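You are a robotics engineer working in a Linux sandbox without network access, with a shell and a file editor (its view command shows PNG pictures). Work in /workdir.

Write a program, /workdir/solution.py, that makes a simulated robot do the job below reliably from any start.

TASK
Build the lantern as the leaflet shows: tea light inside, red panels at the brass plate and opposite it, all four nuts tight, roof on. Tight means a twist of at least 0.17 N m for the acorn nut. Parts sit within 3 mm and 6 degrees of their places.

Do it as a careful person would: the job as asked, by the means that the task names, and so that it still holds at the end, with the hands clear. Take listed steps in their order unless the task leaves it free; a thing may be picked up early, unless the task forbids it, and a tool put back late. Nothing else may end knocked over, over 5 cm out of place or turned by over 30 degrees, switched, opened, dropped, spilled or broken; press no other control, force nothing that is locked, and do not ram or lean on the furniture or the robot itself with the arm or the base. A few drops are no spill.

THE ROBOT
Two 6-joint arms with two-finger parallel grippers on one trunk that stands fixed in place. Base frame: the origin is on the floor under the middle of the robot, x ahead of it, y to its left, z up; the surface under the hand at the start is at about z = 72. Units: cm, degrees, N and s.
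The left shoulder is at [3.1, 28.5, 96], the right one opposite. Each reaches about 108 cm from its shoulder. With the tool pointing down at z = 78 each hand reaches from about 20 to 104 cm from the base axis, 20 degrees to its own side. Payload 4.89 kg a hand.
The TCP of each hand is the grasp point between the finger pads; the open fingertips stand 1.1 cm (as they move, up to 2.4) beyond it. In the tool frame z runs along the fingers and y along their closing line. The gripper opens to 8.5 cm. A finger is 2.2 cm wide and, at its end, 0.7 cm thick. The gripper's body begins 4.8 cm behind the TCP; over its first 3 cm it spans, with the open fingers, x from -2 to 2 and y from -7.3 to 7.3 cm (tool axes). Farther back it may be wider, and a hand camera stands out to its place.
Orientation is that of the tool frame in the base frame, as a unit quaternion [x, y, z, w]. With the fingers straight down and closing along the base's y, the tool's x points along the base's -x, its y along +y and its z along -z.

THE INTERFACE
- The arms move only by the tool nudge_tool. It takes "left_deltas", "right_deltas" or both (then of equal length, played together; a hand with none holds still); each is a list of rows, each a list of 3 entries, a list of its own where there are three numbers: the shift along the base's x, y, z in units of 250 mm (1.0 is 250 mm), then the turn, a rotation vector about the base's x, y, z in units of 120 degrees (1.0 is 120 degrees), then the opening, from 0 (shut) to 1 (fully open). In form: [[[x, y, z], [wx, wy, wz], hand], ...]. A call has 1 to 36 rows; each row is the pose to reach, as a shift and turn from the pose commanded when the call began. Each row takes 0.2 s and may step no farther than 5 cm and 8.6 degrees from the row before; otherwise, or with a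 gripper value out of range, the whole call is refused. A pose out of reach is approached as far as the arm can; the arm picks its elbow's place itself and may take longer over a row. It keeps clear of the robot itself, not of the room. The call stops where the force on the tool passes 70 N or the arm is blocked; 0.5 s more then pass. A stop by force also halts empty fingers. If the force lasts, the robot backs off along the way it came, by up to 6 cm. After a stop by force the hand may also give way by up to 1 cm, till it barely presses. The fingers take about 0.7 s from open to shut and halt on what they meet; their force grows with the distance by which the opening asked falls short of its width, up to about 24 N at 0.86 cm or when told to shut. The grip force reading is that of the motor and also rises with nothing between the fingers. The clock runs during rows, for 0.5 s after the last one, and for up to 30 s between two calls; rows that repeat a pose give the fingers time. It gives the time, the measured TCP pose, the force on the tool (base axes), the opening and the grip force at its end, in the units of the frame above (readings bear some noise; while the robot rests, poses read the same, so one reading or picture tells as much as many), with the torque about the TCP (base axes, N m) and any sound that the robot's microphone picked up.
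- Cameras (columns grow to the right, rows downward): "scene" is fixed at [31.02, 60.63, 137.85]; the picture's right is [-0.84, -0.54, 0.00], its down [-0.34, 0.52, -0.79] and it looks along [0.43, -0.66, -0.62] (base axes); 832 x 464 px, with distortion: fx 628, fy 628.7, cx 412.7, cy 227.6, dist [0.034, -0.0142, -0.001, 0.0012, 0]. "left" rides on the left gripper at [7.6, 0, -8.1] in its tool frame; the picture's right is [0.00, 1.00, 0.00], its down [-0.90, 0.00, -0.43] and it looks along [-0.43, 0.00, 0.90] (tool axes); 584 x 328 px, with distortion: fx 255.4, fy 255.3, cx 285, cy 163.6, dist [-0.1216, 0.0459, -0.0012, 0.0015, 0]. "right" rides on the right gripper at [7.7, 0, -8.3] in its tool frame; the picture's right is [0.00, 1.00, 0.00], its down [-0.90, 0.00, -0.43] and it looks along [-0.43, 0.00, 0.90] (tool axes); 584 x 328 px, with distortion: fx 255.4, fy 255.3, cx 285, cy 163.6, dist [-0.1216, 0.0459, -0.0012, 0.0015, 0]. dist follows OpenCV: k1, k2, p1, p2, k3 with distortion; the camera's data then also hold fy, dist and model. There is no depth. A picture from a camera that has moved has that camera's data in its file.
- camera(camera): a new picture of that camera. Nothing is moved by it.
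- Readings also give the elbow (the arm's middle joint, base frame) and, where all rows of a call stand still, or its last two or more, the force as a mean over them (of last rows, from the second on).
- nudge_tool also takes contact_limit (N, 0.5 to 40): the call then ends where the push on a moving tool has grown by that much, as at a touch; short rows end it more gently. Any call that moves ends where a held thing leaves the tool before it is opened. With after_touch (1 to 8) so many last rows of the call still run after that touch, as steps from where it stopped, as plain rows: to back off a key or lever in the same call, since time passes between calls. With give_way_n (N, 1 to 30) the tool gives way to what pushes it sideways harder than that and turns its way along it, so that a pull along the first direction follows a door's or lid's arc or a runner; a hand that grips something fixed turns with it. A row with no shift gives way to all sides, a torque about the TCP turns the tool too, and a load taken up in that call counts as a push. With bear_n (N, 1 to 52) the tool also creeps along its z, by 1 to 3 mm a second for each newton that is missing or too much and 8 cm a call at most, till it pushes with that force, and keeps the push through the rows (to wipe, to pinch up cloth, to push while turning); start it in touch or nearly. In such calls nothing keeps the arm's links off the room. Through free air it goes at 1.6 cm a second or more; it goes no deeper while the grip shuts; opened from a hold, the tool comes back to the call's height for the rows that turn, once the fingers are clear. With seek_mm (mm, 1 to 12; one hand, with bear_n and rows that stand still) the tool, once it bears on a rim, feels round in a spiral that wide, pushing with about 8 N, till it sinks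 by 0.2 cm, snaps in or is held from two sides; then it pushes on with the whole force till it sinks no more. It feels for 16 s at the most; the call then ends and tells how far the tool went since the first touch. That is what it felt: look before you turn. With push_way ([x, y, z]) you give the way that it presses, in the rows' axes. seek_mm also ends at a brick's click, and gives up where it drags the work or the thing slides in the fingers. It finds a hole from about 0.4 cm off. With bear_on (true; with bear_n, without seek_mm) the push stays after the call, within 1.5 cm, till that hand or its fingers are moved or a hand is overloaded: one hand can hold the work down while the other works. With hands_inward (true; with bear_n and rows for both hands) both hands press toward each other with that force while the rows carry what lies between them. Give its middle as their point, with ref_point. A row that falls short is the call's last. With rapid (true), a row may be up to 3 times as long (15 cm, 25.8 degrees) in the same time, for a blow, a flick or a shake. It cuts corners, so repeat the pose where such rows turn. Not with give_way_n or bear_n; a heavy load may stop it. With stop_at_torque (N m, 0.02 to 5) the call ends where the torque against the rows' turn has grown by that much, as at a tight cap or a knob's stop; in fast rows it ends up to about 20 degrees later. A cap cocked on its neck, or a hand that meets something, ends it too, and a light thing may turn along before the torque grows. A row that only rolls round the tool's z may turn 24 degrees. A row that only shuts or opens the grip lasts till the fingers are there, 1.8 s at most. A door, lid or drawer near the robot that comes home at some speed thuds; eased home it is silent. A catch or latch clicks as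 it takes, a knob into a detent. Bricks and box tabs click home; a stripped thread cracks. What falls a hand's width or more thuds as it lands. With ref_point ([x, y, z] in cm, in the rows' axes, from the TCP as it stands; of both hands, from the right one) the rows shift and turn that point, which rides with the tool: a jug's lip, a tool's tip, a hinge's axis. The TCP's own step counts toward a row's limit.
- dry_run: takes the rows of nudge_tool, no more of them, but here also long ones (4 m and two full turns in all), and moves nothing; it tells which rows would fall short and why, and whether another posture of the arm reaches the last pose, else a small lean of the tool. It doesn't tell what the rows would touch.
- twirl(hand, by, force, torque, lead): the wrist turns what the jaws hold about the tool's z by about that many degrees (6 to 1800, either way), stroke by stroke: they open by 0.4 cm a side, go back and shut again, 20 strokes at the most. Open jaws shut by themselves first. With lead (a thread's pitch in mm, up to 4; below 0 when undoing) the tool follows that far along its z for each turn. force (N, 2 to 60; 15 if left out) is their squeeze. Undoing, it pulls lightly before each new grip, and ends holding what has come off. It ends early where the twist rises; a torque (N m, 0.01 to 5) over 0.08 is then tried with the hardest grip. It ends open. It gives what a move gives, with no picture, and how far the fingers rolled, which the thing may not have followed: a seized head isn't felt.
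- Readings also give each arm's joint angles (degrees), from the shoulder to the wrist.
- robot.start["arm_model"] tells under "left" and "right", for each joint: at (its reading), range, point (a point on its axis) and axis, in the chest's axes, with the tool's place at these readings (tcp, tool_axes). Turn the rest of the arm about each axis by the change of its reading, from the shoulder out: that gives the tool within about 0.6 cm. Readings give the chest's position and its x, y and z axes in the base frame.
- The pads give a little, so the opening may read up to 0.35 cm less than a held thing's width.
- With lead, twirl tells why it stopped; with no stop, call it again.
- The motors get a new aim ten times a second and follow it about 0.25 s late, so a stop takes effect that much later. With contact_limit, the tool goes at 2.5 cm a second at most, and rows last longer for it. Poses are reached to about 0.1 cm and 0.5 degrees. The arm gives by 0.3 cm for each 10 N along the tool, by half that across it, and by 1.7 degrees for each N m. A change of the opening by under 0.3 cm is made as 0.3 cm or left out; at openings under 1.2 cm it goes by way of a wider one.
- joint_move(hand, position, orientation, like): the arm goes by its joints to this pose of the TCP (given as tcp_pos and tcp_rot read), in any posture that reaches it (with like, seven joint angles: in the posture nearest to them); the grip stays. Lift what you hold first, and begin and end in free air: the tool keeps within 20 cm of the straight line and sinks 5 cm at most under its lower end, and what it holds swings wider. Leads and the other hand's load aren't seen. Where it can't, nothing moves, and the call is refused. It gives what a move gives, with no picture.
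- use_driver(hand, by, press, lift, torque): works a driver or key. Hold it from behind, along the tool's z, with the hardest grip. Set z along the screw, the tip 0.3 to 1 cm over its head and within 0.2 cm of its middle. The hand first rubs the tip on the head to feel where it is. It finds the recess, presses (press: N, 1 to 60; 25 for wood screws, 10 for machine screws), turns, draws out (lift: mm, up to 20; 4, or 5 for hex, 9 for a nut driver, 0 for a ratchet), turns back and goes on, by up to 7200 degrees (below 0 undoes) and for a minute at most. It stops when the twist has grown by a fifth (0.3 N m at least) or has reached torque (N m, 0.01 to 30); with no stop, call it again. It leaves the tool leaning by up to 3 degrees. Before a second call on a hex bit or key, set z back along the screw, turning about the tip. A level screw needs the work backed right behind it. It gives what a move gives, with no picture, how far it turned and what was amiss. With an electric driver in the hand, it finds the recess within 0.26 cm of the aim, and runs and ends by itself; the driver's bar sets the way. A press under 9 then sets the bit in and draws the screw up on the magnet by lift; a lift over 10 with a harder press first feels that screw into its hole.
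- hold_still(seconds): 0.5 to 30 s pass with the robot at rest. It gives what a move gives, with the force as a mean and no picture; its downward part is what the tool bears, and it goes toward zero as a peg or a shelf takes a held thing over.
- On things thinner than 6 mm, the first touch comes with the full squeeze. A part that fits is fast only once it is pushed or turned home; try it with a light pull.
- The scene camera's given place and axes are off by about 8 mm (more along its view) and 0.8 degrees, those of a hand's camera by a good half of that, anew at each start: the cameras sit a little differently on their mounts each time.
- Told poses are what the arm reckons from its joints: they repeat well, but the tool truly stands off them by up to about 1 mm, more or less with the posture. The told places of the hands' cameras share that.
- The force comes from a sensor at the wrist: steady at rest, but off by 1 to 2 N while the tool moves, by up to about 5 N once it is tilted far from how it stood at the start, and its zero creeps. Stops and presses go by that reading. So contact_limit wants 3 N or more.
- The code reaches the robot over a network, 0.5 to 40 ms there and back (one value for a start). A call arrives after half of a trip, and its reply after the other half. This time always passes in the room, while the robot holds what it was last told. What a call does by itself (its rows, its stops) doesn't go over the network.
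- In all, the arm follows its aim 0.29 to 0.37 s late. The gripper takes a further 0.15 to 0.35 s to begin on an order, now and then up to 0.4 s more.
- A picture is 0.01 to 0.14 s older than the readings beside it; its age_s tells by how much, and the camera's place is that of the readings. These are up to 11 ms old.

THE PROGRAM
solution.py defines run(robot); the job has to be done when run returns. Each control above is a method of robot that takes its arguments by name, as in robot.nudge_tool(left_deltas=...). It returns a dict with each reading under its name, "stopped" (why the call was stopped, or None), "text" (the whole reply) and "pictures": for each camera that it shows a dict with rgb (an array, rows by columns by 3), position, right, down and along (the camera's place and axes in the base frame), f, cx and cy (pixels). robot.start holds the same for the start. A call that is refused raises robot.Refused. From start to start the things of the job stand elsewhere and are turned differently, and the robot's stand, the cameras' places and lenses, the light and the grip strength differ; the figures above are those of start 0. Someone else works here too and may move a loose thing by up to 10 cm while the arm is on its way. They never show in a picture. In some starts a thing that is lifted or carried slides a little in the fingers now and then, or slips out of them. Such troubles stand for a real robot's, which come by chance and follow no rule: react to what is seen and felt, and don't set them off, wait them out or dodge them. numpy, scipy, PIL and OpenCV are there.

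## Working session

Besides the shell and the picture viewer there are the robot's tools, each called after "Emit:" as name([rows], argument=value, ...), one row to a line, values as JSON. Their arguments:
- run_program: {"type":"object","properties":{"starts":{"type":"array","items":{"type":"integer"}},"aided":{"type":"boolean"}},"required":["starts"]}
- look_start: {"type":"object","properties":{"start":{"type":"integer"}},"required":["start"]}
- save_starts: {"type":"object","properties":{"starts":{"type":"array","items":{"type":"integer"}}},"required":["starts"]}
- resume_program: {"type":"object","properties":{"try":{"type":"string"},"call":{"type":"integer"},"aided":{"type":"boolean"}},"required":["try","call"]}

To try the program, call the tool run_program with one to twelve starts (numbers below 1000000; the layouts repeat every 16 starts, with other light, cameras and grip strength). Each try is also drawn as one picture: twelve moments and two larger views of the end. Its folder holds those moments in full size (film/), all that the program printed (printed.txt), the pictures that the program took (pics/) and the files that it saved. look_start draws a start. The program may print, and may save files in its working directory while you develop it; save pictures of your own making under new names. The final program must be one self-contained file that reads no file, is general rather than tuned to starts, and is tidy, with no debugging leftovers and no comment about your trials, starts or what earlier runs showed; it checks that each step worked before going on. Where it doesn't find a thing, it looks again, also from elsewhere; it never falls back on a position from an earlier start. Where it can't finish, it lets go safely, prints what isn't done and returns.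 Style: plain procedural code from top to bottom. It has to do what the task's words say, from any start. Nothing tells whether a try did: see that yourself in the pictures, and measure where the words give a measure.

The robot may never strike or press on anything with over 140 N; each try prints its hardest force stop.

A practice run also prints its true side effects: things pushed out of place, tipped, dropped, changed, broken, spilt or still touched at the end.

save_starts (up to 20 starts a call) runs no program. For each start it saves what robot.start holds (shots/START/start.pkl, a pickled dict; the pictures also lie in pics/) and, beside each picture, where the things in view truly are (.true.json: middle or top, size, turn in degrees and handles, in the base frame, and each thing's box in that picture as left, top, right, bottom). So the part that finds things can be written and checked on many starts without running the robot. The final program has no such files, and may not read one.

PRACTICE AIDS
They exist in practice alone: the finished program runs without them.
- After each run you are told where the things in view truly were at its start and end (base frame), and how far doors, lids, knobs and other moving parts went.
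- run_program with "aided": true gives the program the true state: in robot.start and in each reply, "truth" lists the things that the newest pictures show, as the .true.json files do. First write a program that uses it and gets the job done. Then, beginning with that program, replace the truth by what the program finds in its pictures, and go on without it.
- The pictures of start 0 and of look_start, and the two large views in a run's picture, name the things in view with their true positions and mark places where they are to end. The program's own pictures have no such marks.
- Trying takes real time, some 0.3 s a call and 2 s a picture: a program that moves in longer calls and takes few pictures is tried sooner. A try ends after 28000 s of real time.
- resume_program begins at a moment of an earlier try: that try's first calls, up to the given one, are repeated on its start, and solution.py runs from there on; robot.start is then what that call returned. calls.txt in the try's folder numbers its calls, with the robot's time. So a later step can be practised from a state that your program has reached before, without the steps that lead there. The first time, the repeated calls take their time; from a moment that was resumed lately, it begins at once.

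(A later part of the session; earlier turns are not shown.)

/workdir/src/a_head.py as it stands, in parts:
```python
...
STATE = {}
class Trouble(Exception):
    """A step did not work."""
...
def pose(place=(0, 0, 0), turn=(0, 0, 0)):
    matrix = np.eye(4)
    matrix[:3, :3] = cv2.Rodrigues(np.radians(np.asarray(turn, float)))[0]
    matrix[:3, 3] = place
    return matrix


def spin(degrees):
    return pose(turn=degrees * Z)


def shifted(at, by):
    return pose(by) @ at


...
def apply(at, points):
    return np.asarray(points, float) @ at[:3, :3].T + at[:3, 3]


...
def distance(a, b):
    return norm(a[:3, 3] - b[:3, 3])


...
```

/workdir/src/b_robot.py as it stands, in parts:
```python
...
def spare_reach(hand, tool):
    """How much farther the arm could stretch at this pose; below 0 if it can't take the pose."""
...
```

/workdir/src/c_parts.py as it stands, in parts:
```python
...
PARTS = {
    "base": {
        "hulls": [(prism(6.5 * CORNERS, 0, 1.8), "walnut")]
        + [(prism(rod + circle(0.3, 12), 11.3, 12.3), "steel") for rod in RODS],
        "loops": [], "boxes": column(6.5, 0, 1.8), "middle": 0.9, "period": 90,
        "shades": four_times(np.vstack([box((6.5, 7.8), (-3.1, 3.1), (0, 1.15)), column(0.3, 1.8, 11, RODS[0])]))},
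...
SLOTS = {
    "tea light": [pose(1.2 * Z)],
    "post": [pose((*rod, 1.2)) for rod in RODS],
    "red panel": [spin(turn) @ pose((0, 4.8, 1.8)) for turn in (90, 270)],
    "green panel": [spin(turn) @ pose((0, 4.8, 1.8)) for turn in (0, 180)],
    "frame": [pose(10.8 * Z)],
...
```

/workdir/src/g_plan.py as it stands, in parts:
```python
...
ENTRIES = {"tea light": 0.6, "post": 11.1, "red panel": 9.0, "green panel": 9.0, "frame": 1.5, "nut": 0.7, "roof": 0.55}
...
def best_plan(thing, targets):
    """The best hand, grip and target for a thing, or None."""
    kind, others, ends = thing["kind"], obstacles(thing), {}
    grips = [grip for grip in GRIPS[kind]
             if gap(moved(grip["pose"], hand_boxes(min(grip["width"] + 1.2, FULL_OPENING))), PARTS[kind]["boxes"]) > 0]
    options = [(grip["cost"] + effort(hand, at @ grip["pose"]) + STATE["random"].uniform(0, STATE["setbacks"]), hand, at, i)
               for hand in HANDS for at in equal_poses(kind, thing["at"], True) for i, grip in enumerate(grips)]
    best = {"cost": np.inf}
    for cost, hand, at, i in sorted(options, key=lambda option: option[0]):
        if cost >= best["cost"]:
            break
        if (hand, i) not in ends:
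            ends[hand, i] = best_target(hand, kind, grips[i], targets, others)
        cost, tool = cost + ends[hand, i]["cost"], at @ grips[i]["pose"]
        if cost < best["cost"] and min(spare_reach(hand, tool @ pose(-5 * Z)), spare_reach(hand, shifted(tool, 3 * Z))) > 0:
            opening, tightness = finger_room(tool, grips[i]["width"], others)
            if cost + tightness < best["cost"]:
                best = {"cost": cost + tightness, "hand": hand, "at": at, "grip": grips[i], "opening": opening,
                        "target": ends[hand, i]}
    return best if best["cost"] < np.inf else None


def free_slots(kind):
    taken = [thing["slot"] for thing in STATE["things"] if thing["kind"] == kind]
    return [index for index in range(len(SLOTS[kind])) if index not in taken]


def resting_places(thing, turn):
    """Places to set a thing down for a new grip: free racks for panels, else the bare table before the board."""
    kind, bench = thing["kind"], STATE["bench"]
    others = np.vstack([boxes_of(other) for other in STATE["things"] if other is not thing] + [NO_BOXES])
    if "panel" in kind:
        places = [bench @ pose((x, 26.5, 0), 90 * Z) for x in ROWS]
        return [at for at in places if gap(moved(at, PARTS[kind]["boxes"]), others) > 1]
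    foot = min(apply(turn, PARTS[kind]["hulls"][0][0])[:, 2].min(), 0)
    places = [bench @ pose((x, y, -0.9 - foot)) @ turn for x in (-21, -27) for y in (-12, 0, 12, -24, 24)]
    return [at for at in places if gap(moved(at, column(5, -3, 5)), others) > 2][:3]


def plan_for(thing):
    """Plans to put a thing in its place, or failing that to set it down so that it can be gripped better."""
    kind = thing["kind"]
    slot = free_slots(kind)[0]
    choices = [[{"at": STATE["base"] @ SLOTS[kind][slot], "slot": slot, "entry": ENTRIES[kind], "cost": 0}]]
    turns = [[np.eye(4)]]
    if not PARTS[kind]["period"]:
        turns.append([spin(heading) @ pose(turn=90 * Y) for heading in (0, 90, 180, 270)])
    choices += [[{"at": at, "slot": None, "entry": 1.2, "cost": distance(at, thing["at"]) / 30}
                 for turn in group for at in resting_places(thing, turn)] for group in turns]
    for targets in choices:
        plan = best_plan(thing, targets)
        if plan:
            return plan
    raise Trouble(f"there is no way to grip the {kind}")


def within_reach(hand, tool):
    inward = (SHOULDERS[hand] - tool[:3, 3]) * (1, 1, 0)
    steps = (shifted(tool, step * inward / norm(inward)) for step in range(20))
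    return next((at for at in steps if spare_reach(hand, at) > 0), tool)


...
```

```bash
        point = apply(STATE["bench"], (x, side * y, 0))
        tools = (aimed_at(point, away, side * yaw, forward * Y) for forward in (0, -10, -20, -30, -40))
        views += [look_from(hand, tool) for tool in itertools.islice((t for t in tools if spare_reach(hand, t) > 0), 1)]
    return views


def learn_pine(view):
    """Takes the colour of the pine board, the largest bright and warm thing in a picture, as the camera's measure."""
    pixels = view["rgb"].reshape(-1, 3) + 1
    warm, yellow = np.log(pixels[:, 0] / pixels[:, 1]), np.log(pixels[:, 1] / pixels[:, 2])
    pixels = pixels[(warm > 0) & (warm < 0.3) & (yellow > 0.12) & (yellow < 0.42) & (warm + yellow > 0.2)]
    STATE["pine"][view["hand"]] = np.median(pixels[pixels[:, 1] > 0.72 * np.percentile(pixels[:, 1], 90)], axis=0)


def find_base():
    views = []
    for stations in ([(-10, 8, 44, 0), (2, -8, 44, 0), (6, 12, 44, 0)], [(-20, 0, 48, 0), (10, -20, 46, 30), (10, 25, 46, -30)]):
        views += overview("right", stations)
        learn_pine(views[0])
        found = [fit("base", at, views, play=(2, 2, 2, 0, 0, 10), reaches=(12, 8, 6, 4, 3, 3))
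                 for at in likely_poses("base", views, True, 5)]
        solid = [(at, share) for at, share in found if share > 0.3 and colour_share(views, "walnut", apply(at, flat(circle(2), 1.8))) > 0.6]
        if solid:
            at = max(solid, key=lambda result: result[1])[0]
            STATE["bench"] = at @ spin(-90 * round(yaw_of(at) / 90))
            return views
    raise Trouble("the lantern's base is not to be seen")


def colour_share(views, colour, points):
    """How much of a colour the pictures show at some points."""
    return np.mean(np.concatenate([sample(colour_map(view, colour), project(view, points)[None])[0][in_sight(view, points, NO_BOXES)]
                                   for view in views] + [[0]]))


def calibrate(hand, views):
    """Finds how a camera truly sits on its hand, and where the base stands, from pictures of the base."""
    outline = apply(STATE["bench"], np.vstack([flat(6.6 * CORNERS, 1.9), flat(RODS, 12.4)]))
    for away in (27, 31):
        views = views + [look_from(hand, tool) for tool in vantages(hand, outline - 3 * Z, away, 7)]
        STATE["mount_error"][hand] = np.eye(4)
        at, share = fit("base", STATE["bench"], views, play=(2, 2, 1, 0, 0, 5), reaches=(18, 14, 10, 7, 5, 3, 2, 2), mount=True)
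        if share > 0.55:
            STATE["bench"] = at
            return views
    raise Trouble(f"the {hand} camera's pictures of the base don't agree")


def find_brass_plate(views):
    sides = [STATE["bench"] @ spin(turn) for turn in (0, 90, 180, 270)]
    plate = flat([(-5.95, y) for y in np.linspace(-1.5, 1.5, 7)], 1.8)
    shares = [colour_share(views, "brass", apply(at, plate)) for at in sides]
    if max(shares) < 0.25:
        raise Trouble("the brass plate is not to be seen")
    STATE["base"] = sides[np.argmax(shares)]


def survey(needed):
    """Finds all loose things anew. Where one of the needed kind is missing, it looks again from elsewhere."""
    rounds = ([(-22, 14, 36, 0), (-8, 30, 36, 0), (2, 22, 34, 70), (6, 16, 34, 0), (2, 12, 36, -60)],
              [(-28, 30, 30, 40), (-28, 4, 30, -40), (-6, 36, 28, -50), (10, 30, 28, 0), (14, 8, 28, -70), (0, 0, 30, 80)])
    views = []
    for stations in rounds:
        views += overview("left", stations) + overview("right", stations)
        STATE["things"] = [thing for thing in STATE["things"] if thing["slot"] is not None]
        for upright in (True, False):
            for kind in ("frame", "roof", "red panel", "green panel", "post", "tea light", "nut"):
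                search(kind, views, upright)
        if not missing(needed):
            return


def inspect(thing):
    """Fits a thing to close pictures, and returns these."""
    kind = thing["kind"]
    corners = PARTS[kind]["hulls"][0][0]
    points = apply(thing["at"], corners[corners[:, 2] > 0.3])
    points += middle_of(kind, thing["at"]) - points.mean(axis=0) if "panel" in kind or kind == "post" else 0
    hand, away = min(HANDS, key=lambda hand: norm(points[0] - SHOULDERS[hand]) - 8 * (hand == STATE["hand"])), 15 + 0.9 * np.ptp(corners, axis=0).max()
    for farther in (0, 4, 8):
        tools = vantages(hand, points, away + farther, 3 if kind == "nut" else 2, thing)
        if len(tools) > 1:
            views = [look_from(hand, tool) for tool in tools]
            at, share = best_fit(kind, look_alikes(kind, thing["at"]), views, thing)
            if share > 0.4:
                thing["at"], STATE["hand"] = at, hand
                return views
            break
    raise Trouble(f"the {kind} is not where it was")


EOF
cat > src/i_job.py <<'EOF'
# --------------------------------------------------------------------------------------- handling the parts

def feel_toward(hand, goal, step=0.4, limit=6):
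    """Moves gently till the hand touches something. Returns how far it is left from the goal."""
    stopped = move(hand, goal, step=step, contact_limit=limit)
    if stopped and "as much as was asked" not in stopped:
        raise Trouble(stopped)
    return distance(tool_of(hand), goal)


def check_grip(hand, thing):
    width = thing["grip"]["width"]
    if not max(width - 0.45, 0.12) < reading(hand, "opening") < width + 0.45:
        raise Trouble(f"the {thing['kind']} is not between the fingers")


def pick(thing, plan, views):
    hand, grip, kind = plan["hand"], plan["grip"], thing["kind"]
    free_the_bench_for(hand)
    set_opening(hand, plan["opening"])
    travel(hand, plan["at"] @ grip["pose"] @ pose(-5 * Z))
    view, blockers = take_view(hand), obstacles(thing)[2:]
    at, _ = fit(kind, plan["at"], views + [view] * 2, blockers, (0.3, 0.3, 0.03, 0.3, 0.3, 3), (3, 2, 2))
    if fit(kind, at, [view], blockers, (0.1, 0.1, 0.1, 1, 1, 1), (3, 3))[1] < 0.25:
        raise Trouble(f"the {kind} has been moved")
    tool = at @ grip["pose"]
    if feel_toward(hand, tool @ pose(-2.5 * Z), 0.5) > 0.3 or feel_toward(hand, tool, 0.25, 5) > 0.3:
        raise Trouble(f"the fingers met something on their way to the {kind}")
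    set_opening(hand, 0)
    in_hand = inv(tool_of(hand)) @ at
    thing.update(grip=grip, in_hand=shifted(in_hand, -apply(in_hand, grip["point"])[1] * Y))
    check_grip(hand, thing)
    STATE["held"] = hand, thing
    rises = (rise for rise in np.arange(1.5, 13, 0.5)
             if gap(moved(shifted(at, rise * Z), PARTS[kind]["boxes"]), obstacles(thing)) > 0.6)
    if feel_toward(hand, within_reach(hand, shifted(tool_of(hand), next(rises, 3) * Z)), 0.5, 15) > 0.5:
        raise Trouble(f"the {kind} is caught")


def line_up(hand, thing, target):
    """Looks how the thing sits in the hand and where its target is now. Returns the tool's pose for the target."""
    kind, tool, view = thing["kind"], tool_of(hand), take_view(hand)
    check_grip(hand, thing)
    guess, others = tool @ thing["in_hand"], obstacles(thing)
    turn = 10 if kind == "roof" else 1.5
    found = [fit(kind, guess, [view], others[2:], play, pivot=apply(guess, thing["grip"]["point"]))
             for play in ((0.03, 0.03, 0.5, 1, 1, turn), (0.3, 0.3, 0.5, 10, 10, 10))]
    at, share = found[int(found[1][1] > found[0][1] + 0.1)]
    if share > 0.3:
        thing["in_hand"] = inv(tool) @ at
    goal = target["at"]
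    if target["slot"] is not None:
        blockers = np.vstack([moved(at, PARTS[kind]["boxes"])] + [boxes_of(t) for t in STATE["things"] if t is not thing])
        base, _ = fit("base", STATE["base"], [view], blockers, (0.1, 0.1, 0.01, 0, 0, 0.7), (4, 3, 2, 2))
        goal = base @ inv(STATE["base"]) @ goal
    return goal @ inv(thing["in_hand"])


def lower_into_place(hand, thing, seat, entry):
    """Lowers a held part, and feels round for the way in where it catches. Returns whether it went home."""
    move(hand, shifted(seat, (entry + 1.2) * Z), step=0.5)
    for _ in range(3):
        feel_toward(hand, placed(tool_of(hand), [*tool_of(hand)[:2, 3], seat[2, 3] - 0.4]), 0.22)
        if tool_of(hand)[2, 3] < seat[2, 3] + min(0.35, entry / 2):
            return True
        height = tool_of(hand)[2, 3]
        follow(hand, [tool_of(hand)], rest=2, bear_n=7, seek_mm=3, push_way=[0, 0, -1])
        check_grip(hand, thing)
        if tool_of(hand)[2, 3] > height - 0.15:
            return False
    return False


def put(thing, plan):
    hand, target, kind = plan["hand"], plan["target"], thing["kind"]
    hover = shifted(target["at"] @ inv(thing["in_hand"]), (target["entry"] + 2.5) * Z)
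    travel(hand, hover, thing)
    for _ in range(3):
        seat = line_up(hand, thing, target)
        if target["slot"] is None or kind == "nut":
            move(hand, shifted(seat, (target["entry"] + 1) * Z), step=0.5)
            feel_toward(hand, shifted(seat, -0.2 * Z), 0.15, 4)
            break
        if lower_into_place(hand, thing, seat, target["entry"]):
            break
        feel_toward(hand, placed(tool_of(hand), [*tool_of(hand)[:2, 3], hover[2, 3]]), 0.5, 15)
    else:
        raise Trouble(f"the {kind} does not go into its place")
    if kind == "nut" and target["slot"] is not None:
        start_thread(hand, thing)
    let_go(hand, thing, target["opening"])


def let_go(hand, thing, opening):
    thing["at"] = tool_of(hand) @ thing["in_hand"]
    set_opening(hand, opening)
    STATE["held"] = None
    move(hand, tool_of(hand) @ pose(-5 * Z), step=1)


def seated_slot(thing):
    """The free place that a thing sits in, or None."""
    kind = thing["kind"]
    for index in free_slots(kind):
        for at in equal_poses(kind, thing["at"], True):
            error = inv(STATE["base"] @ SLOTS[kind][index]) @ at
            off = middle_of(kind, error) - PARTS[kind]["middle"] * Z
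            if kind == "nut" and norm(off[:2]) < 0.3 and -0.3 < off[2] < 1 and tilt_of(error) < 20:
                return index
            if norm(off) < 0.3 and (norm(turn_of(error)) if PARTS[kind]["period"] else tilt_of(error)) < 6:
                return index
    return None


# ------------------------------------------------------------------------------------------------ the nuts

TIGHT = 0.2


def round_about(point, tool, degrees):
    return pose(point, degrees * Z) @ shifted(tool, -point)


def arc(point, tool, degrees, step=7.5):
    return [round_about(point, tool, turn) for turn in np.linspace(0, degrees, int(abs(degrees) / step + 1.99))[1:]]


def start_thread(hand, nut):
    point, others = (tool_of(hand) @ nut["in_hand"])[:3, 3], obstacles(nut)
    path = list(itertools.takewhile(lambda tool: spare_reach(hand, tool) > 0 and gap(moved(tool, hand_boxes(2.4)), others) > 0,
                                    arc(point, tool_of(hand), -180)))
    if path:
        follow(hand, path, stop_at_torque=0.15)


def stroke_plan(nut):
    """The hand, the first pose and the angle of the longest and most upright strokes that turn a nut."""
    place, others, best = (STATE["base"] @ SLOTS["nut"][nut["slot"]])[:3, 3], obstacles(nut), (np.inf,)
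    grips = grips_at((0, 0, 0.95), 2.4, (0.6, 0.45, 0.3), pitches=(0, 8, -8, 16, -16, 24, -24, 32, -32))
    for hand, grip in itertools.product(HANDS, grips):
        first, span = None, 0
        for yaw in range(120, -121, -15) if grip["cost"] < best[0] else ():
            tool = pose(place, yaw * Z) @ grip["pose"]
            if spare_reach(hand, shifted(tool, 2 * Z)) < 0 or gap(moved(tool, hand_boxes(2.4)), others) < 0.15:
                first = None
                continue
            first, span = (tool, 0) if first is None else (first, span + 15)
            if span and span % 45 == 0:
                cost = 2 * grip["cost"] + 400 / span + effort(hand, first) / 4 + (hand != STATE["hand"]) / 2
                best = min(best, (cost, hand, first, span), key=lambda option: option[0])
    if len(best) == 1:
        raise Trouble("no hand can turn the nut")
    return best[1:]


def twist_on(hand, point):
    """The torque about an upright line through a point, as the wrist feels it."""
    lever = (tool_of(hand)[:3, 3] - point) / 100
    return reading(hand, "ft_torque")[2] + np.cross(lever, reading(hand, "ft_force"))[2]


def tighten(nut):
    hand, first, span = stroke_plan(nut)
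    point, turned, seated = (STATE["base"] @ SLOTS["nut"][nut["slot"]])[:3, 3], 0, False
    free_the_bench_for(hand)
    set_opening(hand, 4.2)
    travel(hand, shifted(first, 2 * Z) @ pose(-2 * Z))
    if feel_toward(hand, first, 0.3) > 0.3:
        raise Trouble("the fingers met something on their way to the nut")
    while turned < 4500:
        zero, twist = twist_on(hand, point), 0
        if not 2.0 < set_opening(hand, 0) < 2.9:
            raise Trouble("the nut is not between the fingers")
        if seated:
            for tool in arc(point, first, -min(span, 60), 3):
                follow(hand, [tool], rest=2)
                twist = twist_on(hand, point) - zero
                if twist > TIGHT:
                    break
        else:
            stopped = follow(hand, arc(point, first, -span), stop_at_torque=0.12)
        angle_made = lean_and_yaw(first)[1] - lean_and_yaw(tool_of(hand))[1]
        seated, turned = twist_on(hand, point) - zero > 0.08 or bool(stopped), turned + max(angle_made, 45)
        set_opening(hand, 4.2)
        if twist > TIGHT:
            move(hand, tool_of(hand) @ pose(-5 * Z), step=1)
            return
        follow(hand, arc(point, first, -angle_made, 20)[-2::-1] + [first], rest=1, rapid=True)
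    raise Trouble("the nut does not come tight")


# ------------------------------------------------------------------------------------------------- the job

def advance(kind):
    """Brings one more part of a kind into its place."""
    loose = [thing for thing in STATE["things"] if thing["kind"] == kind and thing["slot"] is None]
    if not loose:
        raise Trouble(f"no {kind} is to be seen")
    loose.sort(key=lambda thing: (thing["at"][2, 3] < STATE["base"][2, 3] + 5, thing["at"][0, 3]))
    thing = loose[STATE["setbacks"] // 2 % len(loose)]
    for _ in range(5):
        views = inspect(thing)
        thing["slot"] = seated_slot(thing)
        if thing["slot"] is not None:
            break
        plan = plan_for(thing)
        pick(thing, plan, views)
        put(thing, plan)
    else:
        raise Trouble(f"the {kind} does not stay in its place")
    if kind == "nut":
        try:
            tighten(thing)
        except Trouble:
            thing["slot"] = None
            raise


def make_safe():
    """Sets down what a hand still holds, and brings both hands up clear of the bench."""
    if STATE["held"]:
        hand, thing = STATE["held"]
        if reading(hand, "opening") > 0.12:
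            shift(hand, -25 * Z, step=0.5, contact_limit=4)
            let_go(hand, thing, thing["grip"]["width"] + 1.2)
        STATE["held"] = None
    for hand in HANDS:
        if tool_of(hand)[2, 3] < STATE["bench"][2, 3] + 20:
            set_opening(hand, max(STATE["opening"][hand], reading(hand, "opening") + 1.2))
            move(hand, tool_of(hand) @ pose(-4 * Z), step=1)
            move(hand, within_reach(hand, placed(tool_of(hand), [*tool_of(hand)[:2, 3], STATE["bench"][2, 3] + 21])), step=2)


def build():
    views = calibrate("right", find_base())
    left = overview("left", [(-10, 8, 44, 0), (2, 20, 40, 0)])
    learn_pine(left[0])
    find_brass_plate(views + calibrate("left", left))
    survey("tea light")
    for kind in SLOTS:
        STATE["setbacks"] = 0
        while free_slots(kind):
            try:
                if STATE["setbacks"]:
                    survey(kind)
                advance(kind)
                STATE["setbacks"] = 0
            except Trouble as trouble:
                print(f"Setback: {trouble}.")
                STATE["setbacks"] += 1
                if STATE["setbacks"] > 5:
                    raise
                make_safe()


def run(robot):
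    STATE.update(robot=robot, reply=robot.start, opening=dict.fromkeys(HANDS, FULL_OPENING), held=None, hand="right",
                 mount_error={hand: np.eye(4) for hand in HANDS}, pine={}, bench=pose((76, 0, 73)), things=[],
                 setbacks=0, random=np.random.default_rng(0))
    try:
        build()
        print("The lantern is built.")
    except Trouble as trouble:
        make_safe()
        print(f"Stopped: {trouble}. Not in place: {', '.join(kind for kind in SLOTS if free_slots(kind))}.")
    for hand in HANDS:
        travel(hand, PARKED[hand])
EOF
python3 - <<'EOF'
s=open('src/a_head.py').read()
s=s.replace("STATE = {}\n","STATE = {}\n\n\nclass Trouble(Exception):\n    \"\"\"A step did not work.\"\"\"\n")
open('src/a_head.py','w').write(s)
s=open('src/f_search.py').read()
s=s.replace("FLOORS = np.array([-0.9, 0, 1.2, 1.8, 11.6])","FLOORS = np.array([-0.9, 0, 1.2, 1.8, 11.6, 10.8])").replace("result[0], 0.6, thing","result[0], 0.8, thing").replace(', "share": share','')
open('src/f_search.py','w').write(s)
EOF
cat > src/z_dev.py <<'EOF'


# ======== development hooks (not part of the final file)
import pickle, time, traceback, functools
np.set_printoptions(precision=2, suppress=True, linewidth=200)
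DEV = {"views": [], "truth": [], "depth": 0, "t0": time.time()}
KIND = {'acorn nut': ('nut', 1.2), 'electric tea light': ('tea light', 1.85), 'grooved post': ('post', 4.8), 'star panel': ('red panel', 4.45),
        'tree panel': ('green panel', 4.45), 'lantern roof': ('roof', 2.5), 'top frame': ('frame', .4), 'lantern base': ('base', 6.15)}
def log(*a):
    with open('log.txt', 'a') as f: print(f"[{STATE['reply']['time_s']:.0f}s c{DEV.get('calls',0)} v{len(DEV['views'])}]" + ' ' * DEV['depth'], *a, file=f)
def vs_truth(kind, at):
    c = apply(at, dict(KIND.values())[kind] * Z)
    T = [t for t in DEV['truth'] if KIND.get(t['name'], [0])[0] == kind]
    out = f"{c} tilt {tilt_of(at):.0f} yaw {yaw_of(at):.1f}"
    if T:
        t = min(T, key=lambda t: norm(c - t['centre'])); out += f" err {c - t['centre']} true tilt {t['tilt']} yaw {t['yaw']}"
    return out
def tp(T):
    l, y = lean_and_yaw(T); return f"{T[:3,3]} yaw {y:.0f} lean {l[:2].round(0)}"
class Spy:
    def __init__(s, robot): s.r = robot; s.start = robot.start; s.Refused = robot.Refused
    def __getattr__(s, name):
        def call(**k):
            r = getattr(s.r, name)(**k); DEV['calls'] = DEV.get('calls', 0) + 1
            if 'truth' in r and name == 'camera': DEV['truth'] = r['truth']
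            if name == 'camera': DEV['pic'] = r['pictures'][k['camera']]
            elif r['stopped'] or 'seek_mm' in k or 'stop_at_torque' in k:
                h = 'left' if 'left_deltas' in k else 'right'; STATE['reply'] = r
                log('  >', {a: b for a, b in k.items() if 'deltas' not in a}, str(r['stopped'])[:150], tp(tool_of(h)), 'F', reading(h, 'ft_force'), 'T', reading(h, 'ft_torque'), 'o', reading(h, 'opening'))
            return r
        return call
def hook(name, after=None, before=None):
    f = globals()[name]
    @functools.wraps(f)
    def g(*a, **k):
        if before: before(*a, **k)
        t = time.process_time(); r = f(*a, **k); DEV['dt'] = time.process_time() - t
        if after: after(r, *a, **k)
        return r
    globals()[name] = g
def snapshot():
    return {k: pickle.loads(pickle.dumps(v)) for k, v in STATE.items() if k not in ('robot', 'reply')}
def _view(w, hand):
    DEV['views'].append(dict(hand=hand, pic=DEV['pic'], truth=DEV['truth'], tag=DEV.get('tag', ''), call=DEV['calls'], state=snapshot(),
                             reply={k: v for k, v in STATE['reply'].items() if k not in ('pictures', 'truth')}))
hook('take_view', _view)
for n in ('calibrate', 'survey', 'inspect', 'pick', 'line_up'): hook(n, before=lambda *a, n=n, **k: DEV.update(tag=n))
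hook('calibrate', lambda r, h, v: log('calibrated', h, vs_truth('base', STATE['bench']), STATE['mount_error'][h][:3, 3], turn_of(STATE['mount_error'][h]), 'pine', STATE['pine'][h]))
hook('survey', lambda r, k: log('survey', f"{DEV['dt']:.0f}s", 'missing', [k for k in SLOTS if missing(k)], '; '.join(f"{t['kind']} {middle_of(t['kind'],t['at']).round(1)} t{tilt_of(t['at']):.0f}" for t in STATE['things'] if t['slot'] is None)))
hook('inspect', lambda r, t: log('inspected', t['kind'], r[0]['hand'], f"q {DEV['q']:.2f}", vs_truth(t['kind'], t['at']), 'slot', seated_slot(t)))
hook('best_fit', lambda r, *a: DEV.update(q=r[1]))
hook('plan_for', lambda p, t: log('plan', f"{DEV['dt']:.1f}s", p['hand'], f"cost {p['cost']:.1f} w {p['grip']['width']} o {p['opening']:.1f}/{p['target']['opening']:.1f}", tp(p['at'] @ p['grip']['pose']), '-> slot', p['target']['slot'], tp(p['target']['at'] @ p['grip']['pose'])))
hook('pick', lambda r, t, p, v: log('picked', 'o', reading(p['hand'], 'opening'), 'grip', reading(p['hand'], 'gripper_force')))
hook('line_up', lambda r, h, t, g: log('lined', vs_truth(t['kind'], tool_of(h) @ t['in_hand']), '| moved in hand', (tool_of(h) @ (t['in_hand'] - DEV['ih']))[:3, 3], 'target shift', (r @ t['in_hand'] - g['at'])[:3, 3]), lambda h, t, g: DEV.update(ih=t['in_hand']))
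hook('stroke_plan', lambda r, n: log('strokes', r[0], tp(r[1]), r[2], f"{DEV['dt']:.1f}s"))
hook('tighten', lambda r, n: log('tight'))
hook('twist_on', lambda r, h, p: DEV.setdefault('tw', []).append(round(float(r), 2)))
hook('tighten', lambda r, n: log('twists', DEV.pop('tw')))
def _trouble(self, text): Exception.__init__(self, text); log('TROUBLE', text, '<', ' < '.join(f.name for f in traceback.extract_stack()[-2:-9:-1] if f.name != 'g'))
Trouble.__init__ = _trouble
_run = run
def run(robot):
    try: (globals().get('dev_run') or _run)(Spy(robot))
    except Exception: log('CRASH', traceback.format_exc())
    finally:
        log('end', f"{time.time() - DEV['t0']:.0f}s real"); pickle.dump(DEV['views'], open('views.pkl', 'wb'))
EOF
cat > build.sh <<'EOF'
#!/bin/bash
# build.sh [final | extra.py]
cd /workdir
if [ "$1" = final ]; then cat src/[a-x]*.py > solution.py; else cat src/[a-x]*.py src/z_dev.py $1 > solution.py; fi
python3 -m pyflakes solution.py 2>/dev/null; python3 -c "import solution"
EOF
chmod +x build.sh; ./build.sh; wc solution.py
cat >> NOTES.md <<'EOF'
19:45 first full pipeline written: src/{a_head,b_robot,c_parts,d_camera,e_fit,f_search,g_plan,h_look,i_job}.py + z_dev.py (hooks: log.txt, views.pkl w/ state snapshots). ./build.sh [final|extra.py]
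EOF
cat > t7.py <<'EOF'
exec(open('dev.py').read())
def tp(T):
    l, y = lean_and_yaw(T); return f"{T[:3,3]} yaw {y:.0f} lean {l[:2].round(0)}"
for s in map(int,sys.argv[1:]):
    W,B=views_of(s); set_pine(W,B); T=[t for t in things_of(W) if t['name'] in KIND and 'base' not in t['name']]
    STATE.update(bench=B,base=B,things=[],setbacks=0,random=np.random.default_rng(0),hand='right')
    for t in T:
        k=KIND[t['name']][0]; th={'kind':k,'at':true_pose(t),'slot':None}
        if t['tilt']: th['at']=pose(t['centre'],-t['tilt']*Y if k!='nut' else t['tilt']*Y)@pose(-KIND[t['name']][1]*Z)
        STATE['things'].append(th)
    for kind in SLOTS:
        for th in sorted([t for t in STATE['things'] if t['kind']==kind],key=lambda t:t['at'][0,3]):
            while th['slot'] is None:
                t0=time.time(); p=plan_for(th)
                print(s,kind,f"{time.time()-t0:.1f}s", p['hand'], f"cost {p['cost']:.1f} w {p['grip']['width']} o {p['opening']:.1f}/{p['target']['opening']:.1f}", tp(p['at'] @ p['grip']['pose']), '-> slot', p['target']['slot'], tp(p['target']['at'] @ p['grip']['pose']))
                th['at']=p['target']['at']; th['slot']=p['target']['slot']
            if kind=='nut': t0=time.time(); r=stroke_plan(th); print('   strokes',r[0],tp(r[1]),r[2],f"{time.time()-t0:.1f}s")
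EOF
python3 t7.py 12 8
```

```text
 1245  7921 62028 solution.py
12 tea light 0.8s left cost 7.3 w 3.7 o 6.1/6.1 [67.5  -8.7  75.36] yaw 0 lean [-0. -0.] -> slot 0 [86.    6.8  77.51] yaw 0 lean [ 0. -0.]
12 post 0.1s left cost 6.1 w 2.0 o 4.4/4.4 [78.74 21.8  81.85] yaw 0 lean [  0. -15.] -> slot 0 [90.54 11.6  83.05] yaw 0 lean [  0. -15.]
12 post 0.1s left cost 4.0 w 2.0 o 4.4/4.4 [85.   21.8  81.89] yaw 0 lean [ 0. -0.] -> slot 1 [81.2  11.6  83.09] yaw 0 lean [ 0. -0.]
12 post 0.1s left cost 5.1 w 2.0 o 4.4/4.4 [91.   21.8  81.89] yaw 0 lean [ 0. -0.] -> slot 2 [81.2   2.   83.09] yaw 0 lean [ 0. -0.]
12 post 0.2s left cost 8.1 w 2.0 o 4.4/4.4 [96.74 21.8  81.85] yaw 0 lean [  0. -15.] -> slot 3 [90.54  2.   83.05] yaw 0 lean [  0. -15.]
12 red panel 0.1s left cost 6.4 w 0.3 o 2.7/2.7 [79.   33.3  81.63] yaw -90 lean [-0. -0.] -> slot 0 [81.2   6.8  83.48] yaw 90 lean [ 0. -0.]
12 red panel 0.1s left cost 10.8 w 0.3 o 2.7/2.7 [91.   33.89 81.47] yaw 90 lean [-30.   0.] -> slot 1 [90.8   7.39 83.32] yaw 90 lean [-30.   0.]
12 green panel 0.1s left cost 4.3 w 0.3 o 2.7/2.7 [85.   33.3  81.63] yaw -90 lean [-0. -0.] -> slot 0 [86.   11.6  83.48] yaw 0 lean [ 0. -0.]
12 green panel 0.3s left cost 11.6 w 0.3 o 2.7/2.7 [97.   36.56 78.68] yaw 90 lean [-15.   0.] -> slot None [91.   36.56 78.73] yaw 90 lean [-15.   0.]
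12 green panel 0.1s left cost 7.2 w 0.3 o 2.7/2.7 [91.   33.61 81.64] yaw -90 lean [-15.   0.] -> slot 1 [85.69  2.   83.44] yaw -0 lean [ -0. -15.]
12 frame 0.1s right cost 7.3 w 3.5 o 5.9/5.9 [ 92.64 -24.95  75.83] yaw 0 lean [  0. -15.] -> slot 0 [85.64  2.05 85.43] yaw 0 lean [  0. -15.]
12 nut 1.1s left cost 8.4 w 2.4 o 4.8/4.8 [78.46 -5.7  75.85] yaw 0 lean [  0. -15.] -> slot 0 [90.26 11.6  87.45] yaw 0 lean [  0. -15.]
   strokes left [90.8  11.6  87.22] yaw 120 lean [0. 0.] 225 0.5s
12 nut 1.4s left cost 9.6 w 2.4 o 4.8/4.8 [84.62 -6.08 75.85] yaw 45 lean [ 11. -11.] -> slot 1 [80.66 11.6  87.45] yaw 0 lean [  0. -15.]
   strokes left [81.2  11.6  87.22] yaw 120 lean [0. 0.] 225 0.7s
12 nut 1.4s right cost 9.4 w 2.4 o 4.8/4.8 [90.62 -6.08 75.85] yaw 45 lean [ 11. -11.] -> slot 2 [80.66  2.   87.45] yaw 0 lean [  0. -15.]
   strokes right [81.2   2.   87.22] yaw 120 lean [0. 0.] 225 0.7s
12 nut 0.7s right cost 12.0 w 2.4 o 4.8/4.8 [99.58 -8.17 75.87] yaw 15 lean [  8. -29.] -> slot 3 [90.16  2.   87.47] yaw 0 lean [  0. -30.]
   strokes left [90.34  1.74 87.29] yaw 30 lean [  8. -14.] 90 0.4s
12 roof 0.2s left cost 8.8 w 1.75 o 4.2/4.2 [ 74.62 -21.17  78.45] yaw -39 lean [ -9. -12.] -> slot 0 [85.64  6.8  89.5 ] yaw 0 lean [  0. -15.]
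8 tea light 0.9s left cost 6.8 w 3.7 o 6.1/6.1 [73.1  -8.7  76.26] yaw 0 lean [-0. -0.] -> slot 0 [81.   11.8  77.51] yaw 0 lean [ 0. -0.]
8 post 0.1s left cost 3.3 w 2.0 o 4.4/4.4 [74.   26.8  81.89] yaw 0 lean [ 0. -0.] -> slot 0 [85.8  16.6  83.09] yaw 0 lean [ 0. -0.]
8 post 0.1s left cost 3.3 w 2.0 o 4.4/4.4 [80.   26.8  81.89] yaw 0 lean [ 0. -0.] -> slot 1 [76.2  16.6  83.09] yaw 0 lean [ 0. -0.]
8 post 0.1s left cost 4.3 w 2.0 o 4.4/4.4 [86.   26.8  81.89] yaw 0 lean [ 0. -0.] -> slot 2 [76.2   7.   83.09] yaw 0 lean [ 0. -0.]
8 post 0.1s left cost 5.3 w 2.0 o 4.4/4.4 [92.   26.8  81.89] yaw 0 lean [ 0. -0.] -> slot 3 [85.8   7.   83.09] yaw 0 lean [ 0. -0.]
8 red panel 0.1s left cost 5.6 w 0.3 o 2.7/2.7 [74.   38.3  81.63] yaw -90 lean [-0. -0.] -> slot 0 [76.2  11.8  83.48] yaw 90 lean [ 0. -0.]
8 red panel 0.1s left cost 5.6 w 0.3 o 2.7/2.7 [86.   38.3  81.63] yaw -90 lean [-0. -0.] -> slot 1 [85.8  11.8  83.48] yaw 90 lean [ 0. -0.]
8 green panel 0.1s left cost 3.5 w 0.3 o 2.7/2.7 [80.   38.3  81.63] yaw -90 lean [-0. -0.] -> slot 0 [81.   16.6  83.48] yaw 0 lean [ 0. -0.]
8 green panel 0.1s left cost 4.5 w 0.3 o 2.7/2.7 [92.   38.3  81.63] yaw -90 lean [-0. -0.] -> slot 1 [81.    7.   83.48] yaw -0 lean [-0. -0.]
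8 frame 0.1s right cost 8.0 w 3.5 o 5.9/5.9 [ 87.64 -19.95  75.83] yaw 0 lean [  0. -15.] -> slot 0 [80.64  7.05 85.43] yaw 0 lean [  0. -15.]
8 nut 0.7s left cost 4.8 w 2.4 o 4.8/4.8 [74.   -0.7  75.67] yaw 30 lean [ 0. -0.] -> slot 0 [85.8  16.6  87.27] yaw 0 lean [ 0. -0.]
   strokes left [85.8  16.6  87.22] yaw 120 lean [0. 0.] 225 0.6s
8 nut 1.6s left cost 8.0 w 2.4 o 4.8/4.8 [78.53  0.74 75.85] yaw 60 lean [13. -8.] -> slot 1 [75.66 16.6  87.45] yaw 0 lean [  0. -15.]
   strokes left [76.2  16.6  87.22] yaw 120 lean [0. 0.] 225 0.7s
8 nut 1.4s left cost 6.3 w 2.4 o 4.8/4.8 [82.5  -4.7  75.67] yaw -30 lean [-0. -0.] -> slot 2 [76.2   7.   87.27] yaw 0 lean [ 0. -0.]
   strokes right [76.2   7.   87.22] yaw 120 lean [0. 0.] 225 0.8sTraceback (most recent call last):
  File "/workdir/t7.py", line 14, in <module>
    t0=time.time(); p=plan_for(th)
                      ~~~~~~~~^^^^
  File "g_plan.py", line 135, in plan_for
Trouble: there is no way to grip the nut
```

```bash
cd /workdir && python3 - <<'EOF'
s=open('src/g_plan.py').read()
a=s.index('def plan_for'); b=s.index('def within_reach')
s=s[:a]+'''def plan_for(thing):
    """Plans to put a thing in its place, or failing that to set it down so that it can be gripped better."""
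    kind, slot = thing["kind"], free_slots(thing["kind"])[0]
    plan = best_plan(thing, [{"at": STATE["base"] @ SLOTS[kind][slot], "slot": slot, "entry": ENTRIES[kind], "cost": 0}])
    tilts = {"nut": (0, 10, 90, 100, 120), "tea light": (0, 15, 90, 110), "roof": (0, 15, 30), "post": (0, 90)}
    for tilt in tilts.get(kind, (0,)):
        turns = [spin(heading) @ pose(turn=tilt * Y) for heading in ((0, 90, 180, 270) if tilt else (0,))]
        plan = plan or best_plan(thing, [{"at": at, "slot": None, "entry": 1.2, "cost": distance(at, thing["at"]) / 30}
                                         for turn in turns for at in resting_places(thing, turn)])
    if not plan:
        raise Trouble(f"there is no way to grip the {kind}")
    return plan


'''+s[b:]
s=s.replace("spare_reach(hand, shifted(tool, 3 * Z))) > 0:","spare_reach(hand, shifted(tool, 3 * Z))) > -0.5:")
s=s.replace("foot = min(apply(turn, PARTS[kind][\"hulls\"][0][0])[:, 2].min(), 0)","foot = min(apply(turn, corners)[:, 2].min() for corners, _ in PARTS[kind][\"hulls\"] + [([0 * Z], None)])")
open('src/g_plan.py','w').write(s)
EOF
./build.sh; python3 t7.py 8 0 13| grep nut; python3 t7.py 12 | grep green
```

```text
8 nut 0.7s left cost 4.8 w 2.4 o 4.8/4.8 [74.   -0.7  75.67] yaw 30 lean [ 0. -0.] -> slot 0 [85.8  16.6  87.27] yaw 0 lean [ 0. -0.]
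8 nut 1.6s left cost 8.0 w 2.4 o 4.8/4.8 [78.53  0.74 75.85] yaw 60 lean [13. -8.] -> slot 1 [75.66 16.6  87.45] yaw 0 lean [  0. -15.]
8 nut 1.4s left cost 6.3 w 2.4 o 4.8/4.8 [82.5  -4.7  75.67] yaw -30 lean [-0. -0.] -> slot 2 [76.2   7.   87.27] yaw 0 lean [ 0. -0.]
8 nut 5.5s right cost 19.4 w 2.4 o 4.8/4.8 [98.55 -4.5  75.28] yaw 0 lean [ -0. -27.] -> slot None [59.64 -0.2  74.9 ] yaw 0 lean [ -0. -50.]
8 nut 10.5s left cost 8.1 w 2.4 o 4.8/4.8 [61.25 -0.2  75.02] yaw 0 lean [-0. 10.] -> slot None [60.95 23.8  75.02] yaw 0 lean [-0. -0.]
8 nut 4.8s left cost 13.8 w 2.4 o 4.8/4.8 [62.37 23.8  74.77] yaw -0 lean [-0. 30.] -> slot None [58.87 23.8  74.75] yaw -0 lean [ -0. -50.]
8 nut 0.9s left cost 5.0 w 2.4 o 4.8/4.8 [60.48 23.8  74.86] yaw -0 lean [-0. 10.] -> slot 3 [85.8   7.   87.27] yaw 0 lean [ 0. -0.]
0 nut 6.6s right cost 15.5 w 2.4 o 4.8/4.8 [ 61.51 -13.3   74.66] yaw -0 lean [-0. 45.] -> slot None [ 53.98 -10.2   74.77] yaw -0 lean [ -0. -35.]
0 nut 1.4s left cost 6.6 w 2.4 o 4.8/4.8 [ 55.48 -10.2   74.86] yaw -0 lean [-0. 10.] -> slot 0 [80.8   6.6  87.27] yaw 0 lean [ 0. -0.]
0 nut 1.5s right cost 6.6 w 2.4 o 4.8/4.8 [ 78.5  -15.2   75.67] yaw 60 lean [ 0. -0.] -> slot 1 [71.2   6.6  87.27] yaw 0 lean [ 0. -0.]
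0 nut 1.8s right cost 8.5 w 2.4 o 4.8/4.8 [82.52 -9.54 75.85] yaw -15 lean [ 4. 14.] -> slot 2 [71.74 -3.   87.45] yaw 0 lean [ 0. 15.]
0 nut 3.6s right cost 17.3 w 2.4 o 4.8/4.8 [93.56 -8.5  75.26] yaw 0 lean [ -0. -12.] -> slot None [ 54.49 -10.2   74.66] yaw 0 lean [ -0. -45.]
0 nut 7.1s right cost 15.8 w 2.4 o 4.8/4.8 [ 57.37 -10.2   74.77] yaw -0 lean [-0. 30.] -> slot None [ 53.87 -10.2   74.75] yaw -0 lean [ -0. -50.]
0 nut 1.4s right cost 5.9 w 2.4 o 4.8/4.8 [ 55.48 -10.2   74.86] yaw -0 lean [-0. 10.] -> slot 3 [80.8  -3.   87.27] yaw 0 lean [ 0. -0.]
13 nut 0.8s left cost 4.8 w 2.4 o 4.8/4.8 [64.9  -2.   75.67] yaw 30 lean [ 0. -0.] -> slot 0 [75.8  16.6  87.27] yaw 0 lean [ 0. -0.]
13 nut 1.3s left cost 5.5 w 2.4 o 4.8/4.8 [73.1  -5.9  75.67] yaw -75 lean [-0. -0.] -> slot 1 [66.2  16.6  87.27] yaw 0 lean [ 0. -0.]
13 nut 1.7s left cost 6.4 w 2.4 o 4.8/4.8 [76.   -0.7  75.67] yaw 90 lean [ 0. -0.] -> slot 2 [66.2   7.   87.27] yaw 0 lean [ 0. -0.]
13 nut 5.4s right cost 11.1 w 2.4 o 4.8/4.8 [88.75 -5.3  75.02] yaw 0 lean [-0. -0.] -> slot None [50.95 -0.2  75.02] yaw 0 lean [-0. -0.]
13 nut 6.9s left cost 15.7 w 2.4 o 4.8/4.8 [52.37 -0.2  74.77] yaw -0 lean [-0. 30.] -> slot None [48.87 23.8  74.75] yaw -0 lean [ -0. -50.]
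13 nut 1.1s left cost 4.9 w 2.4 o 4.8/4.8 [50.48 23.8  74.86] yaw -0 lean [-0. 10.] -> slot 3 [75.8   7.   87.27] yaw 0 lean [ 0. -0.]
12 green panel 0.1s left cost 4.3 w 0.3 o 2.7/2.7 [85.   33.3  81.63] yaw -90 lean [-0. -0.] -> slot 0 [86.   11.6  83.48] yaw 0 lean [ 0. -0.]
12 green panel 0.1s left cost 8.5 w 0.3 o 2.7/2.7 [97.   33.61 81.59] yaw -90 lean [-15.  -0.] -> slot 1 [85.69  2.   83.44] yaw -0 lean [ -0. -15.]
```

Emit:
run_program(starts=[2,4], aided=true)

```text
start 2: the program ran to its end; ended at 1639 s after 714 calls; force stops 0; side effects: none; picture: runs/017_start2/film.png
truly, at the start (base frame, cm): electric tea light middle [64.5, -27.7, 74.7], turned -90.0 degrees; grooved post middle [64.0, 6.8, 77.7], turned -90.0 degrees; grooved post middle [70.0, 6.8, 77.7], turned -90.0 degrees; grooved post middle [76.0, 6.8, 77.7], turned -90.0 degrees; grooved post middle [82.0, 6.8, 77.7], turned -90.0 degrees; star panel middle [64.0, 18.3, 77.3], turned -90.0 degrees; star panel middle [76.0, 18.3, 77.3], turned -90.0 degrees; tree panel middle [70.0, 18.3, 77.3], turned -90.0 degrees; tree panel middle [82.0, 18.3, 77.3], turned -90.0 degrees; top frame middle [78.0, -35.2, 74.5], turned -90.0 degrees; lantern roof middle [63.0, -36.1, 75.4], turned -143.0 degrees; acorn nut middle [59.3, -21.8, 74.1], turned 135.0 degrees; acorn nut middle [73.2, -26.2, 74.1], turned 3.0 degrees; acorn nut middle [75.5, -18.3, 74.1], turned 158.0 degrees; acorn nut middle [80.8, -19.1, 74.1], turned -155.0 degrees; lantern base middle [71.0, -8.2, 79.0], turned -90.0 degrees
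truly, at the end (base frame, cm): electric tea light middle [70.9, -8.2, 75.9], turned -89.0 degrees; grooved post middle [75.6, -3.3, 78.9], turned -89.0 degrees; grooved post middle [66.0, -3.4, 78.9], turned -90.0 degrees; grooved post middle [66.1, -13.1, 78.9], turned -90.0 degrees; grooved post middle [75.7, -12.9, 78.9], turned -86.0 degrees; star panel middle [75.6, -8.1, 79.1], turned 91.0 degrees; star panel middle [66.1, -8.2, 79.1], turned 91.0 degrees; tree panel middle [70.8, -3.4, 79.1], turned -180.0 degrees; tree panel middle [71.2, -13.8, 85.8], turned 4.0 degrees; top frame middle [78.0, -35.1, 74.5], turned -90.0 degrees; lantern roof middle [63.0, -36.1, 75.4], turned -143.0 degrees; acorn nut middle [59.2, -21.8, 74.1], turned 136.0 degrees; acorn nut middle [73.1, -26.1, 74.1], turned 4.0 degrees; acorn nut middle [75.4, -18.2, 74.1], turned 158.0 degrees; acorn nut middle [80.7, -19.0, 74.1], turned -154.0 degrees; napkin middle [65.4, 40.5, 73.9], its own corners [[57.6, 49.6, 72.5], [58.2, 33.2, 72.5], [72.9, 32.0, 73.6], [72.2, 46.5, 72.5]], 35% lying open
Setback: there is no way to grip the red panel.
Setback: there is no way to grip the red panel.
Setback: there is no way to grip the red panel.
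Setback: there is no way to grip the red panel.
Setback: the green panel does not go into its place.
Setback: no green panel is to be seen.
Setback: no green panel is to be seen.
Setback: no green panel is to be seen.
Setback: no green panel is to be seen.
Setback: no green panel is to be seen.
Stopped: no green panel is to be seen. Not in place: green panel, frame, nut, roof.

start 4: the program ran to its end; ended at 758 s after 389 calls; force stops 0; side effects: none; picture: runs/017_start4/film.png
truly, at the start (base frame, cm): electric tea light middle [57.9, -17.9, 74.4], turned 32.0 degrees; grooved post middle [64.0, 16.8, 77.7], turned -90.0 degrees; grooved post middle [70.0, 16.8, 77.7], turned -90.0 degrees; grooved post middle [76.0, 16.8, 77.7], turned -90.0 degrees; grooved post middle [82.0, 16.8, 77.7], turned -90.0 degrees; star panel middle [64.0, 28.3, 77.3], turned -90.0 degrees; star panel middle [76.0, 28.3, 77.3], turned -90.0 degrees; tree panel middle [70.0, 28.3, 77.3], turned -90.0 degrees; tree panel middle [82.0, 28.3, 77.3], turned -90.0 degrees; top frame middle [78.0, -25.2, 74.5], turned -90.0 degrees; lantern roof middle [57.0, -28.5, 75.1], turned -164.0 degrees; acorn nut middle [60.4, -12.2, 74.1], turned -7.0 degrees; acorn nut middle [70.2, -15.4, 74.1], turned 45.0 degrees; acorn nut middle [76.0, -10.7, 74.1], turned -90.0 degrees; acorn nut middle [84.0, -9.6, 74.1], turned -147.0 degrees; napkin middle [65.4, 50.5, 73.9], its own corners [[57.6, 59.6, 72.5], [58.2, 43.2, 72.5], [72.9, 42.0, 73.6], [72.2, 56.5, 72.5]], 35% lying open
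truly, at the end (base frame, cm): electric tea light middle [71.0, 1.8, 75.9], turned 29.0 degrees; grooved post middle [75.8, 6.5, 78.9], turned -89.0 degrees; grooved post middle [66.2, 6.6, 78.9], turned -89.0 degrees; grooved post middle [66.3, -3.0, 78.9], turned -91.0 degrees; grooved post middle [75.8, -3.0, 78.9], turned -89.0 degrees; star panel middle [66.3, 1.9, 79.1], turned 91.0 degrees; star panel middle [79.0, 19.1, 74.3], turned -136.0 degrees; tree panel middle [70.0, 28.3, 77.3], turned -90.0 degrees; tree panel middle [82.0, 28.3, 77.3], turned -90.0 degrees; top frame middle [78.0, -25.2, 74.5], turned -90.0 degrees; lantern roof middle [57.0, -28.5, 75.1], turned -164.0 degrees; acorn nut middle [60.4, -12.2, 74.1], turned -7.0 degrees; acorn nut middle [70.2, -15.4, 74.1], turned 45.0 degrees; acorn nut middle [76.0, -10.7, 74.1], turned -90.0 degrees; acorn nut middle [84.0, -9.6, 74.1], turned -147.0 degrees; napkin middle [65.4, 50.5, 73.9], its own corners [[57.6, 59.6, 72.5], [58.2, 43.2, 72.5], [72.9, 42.0, 73.6], [72.2, 56.5, 72.5]], 35% lying open
Setback: there is no way to grip the red panel.
Setback: stopped in row 15 (left hand): the held thing left the tool; the commanded pose is now the measured one.
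Setback: there is no way to grip the red panel.
Setback: there is no way to grip the red panel.
Setback: there is no way to grip the red panel.
Setback: there is no way to grip the red panel.
Setback: there is no way to grip the red panel.
Stopped: there is no way to grip the red panel. Not in place: red panel, green panel, frame, nut, roof.
```

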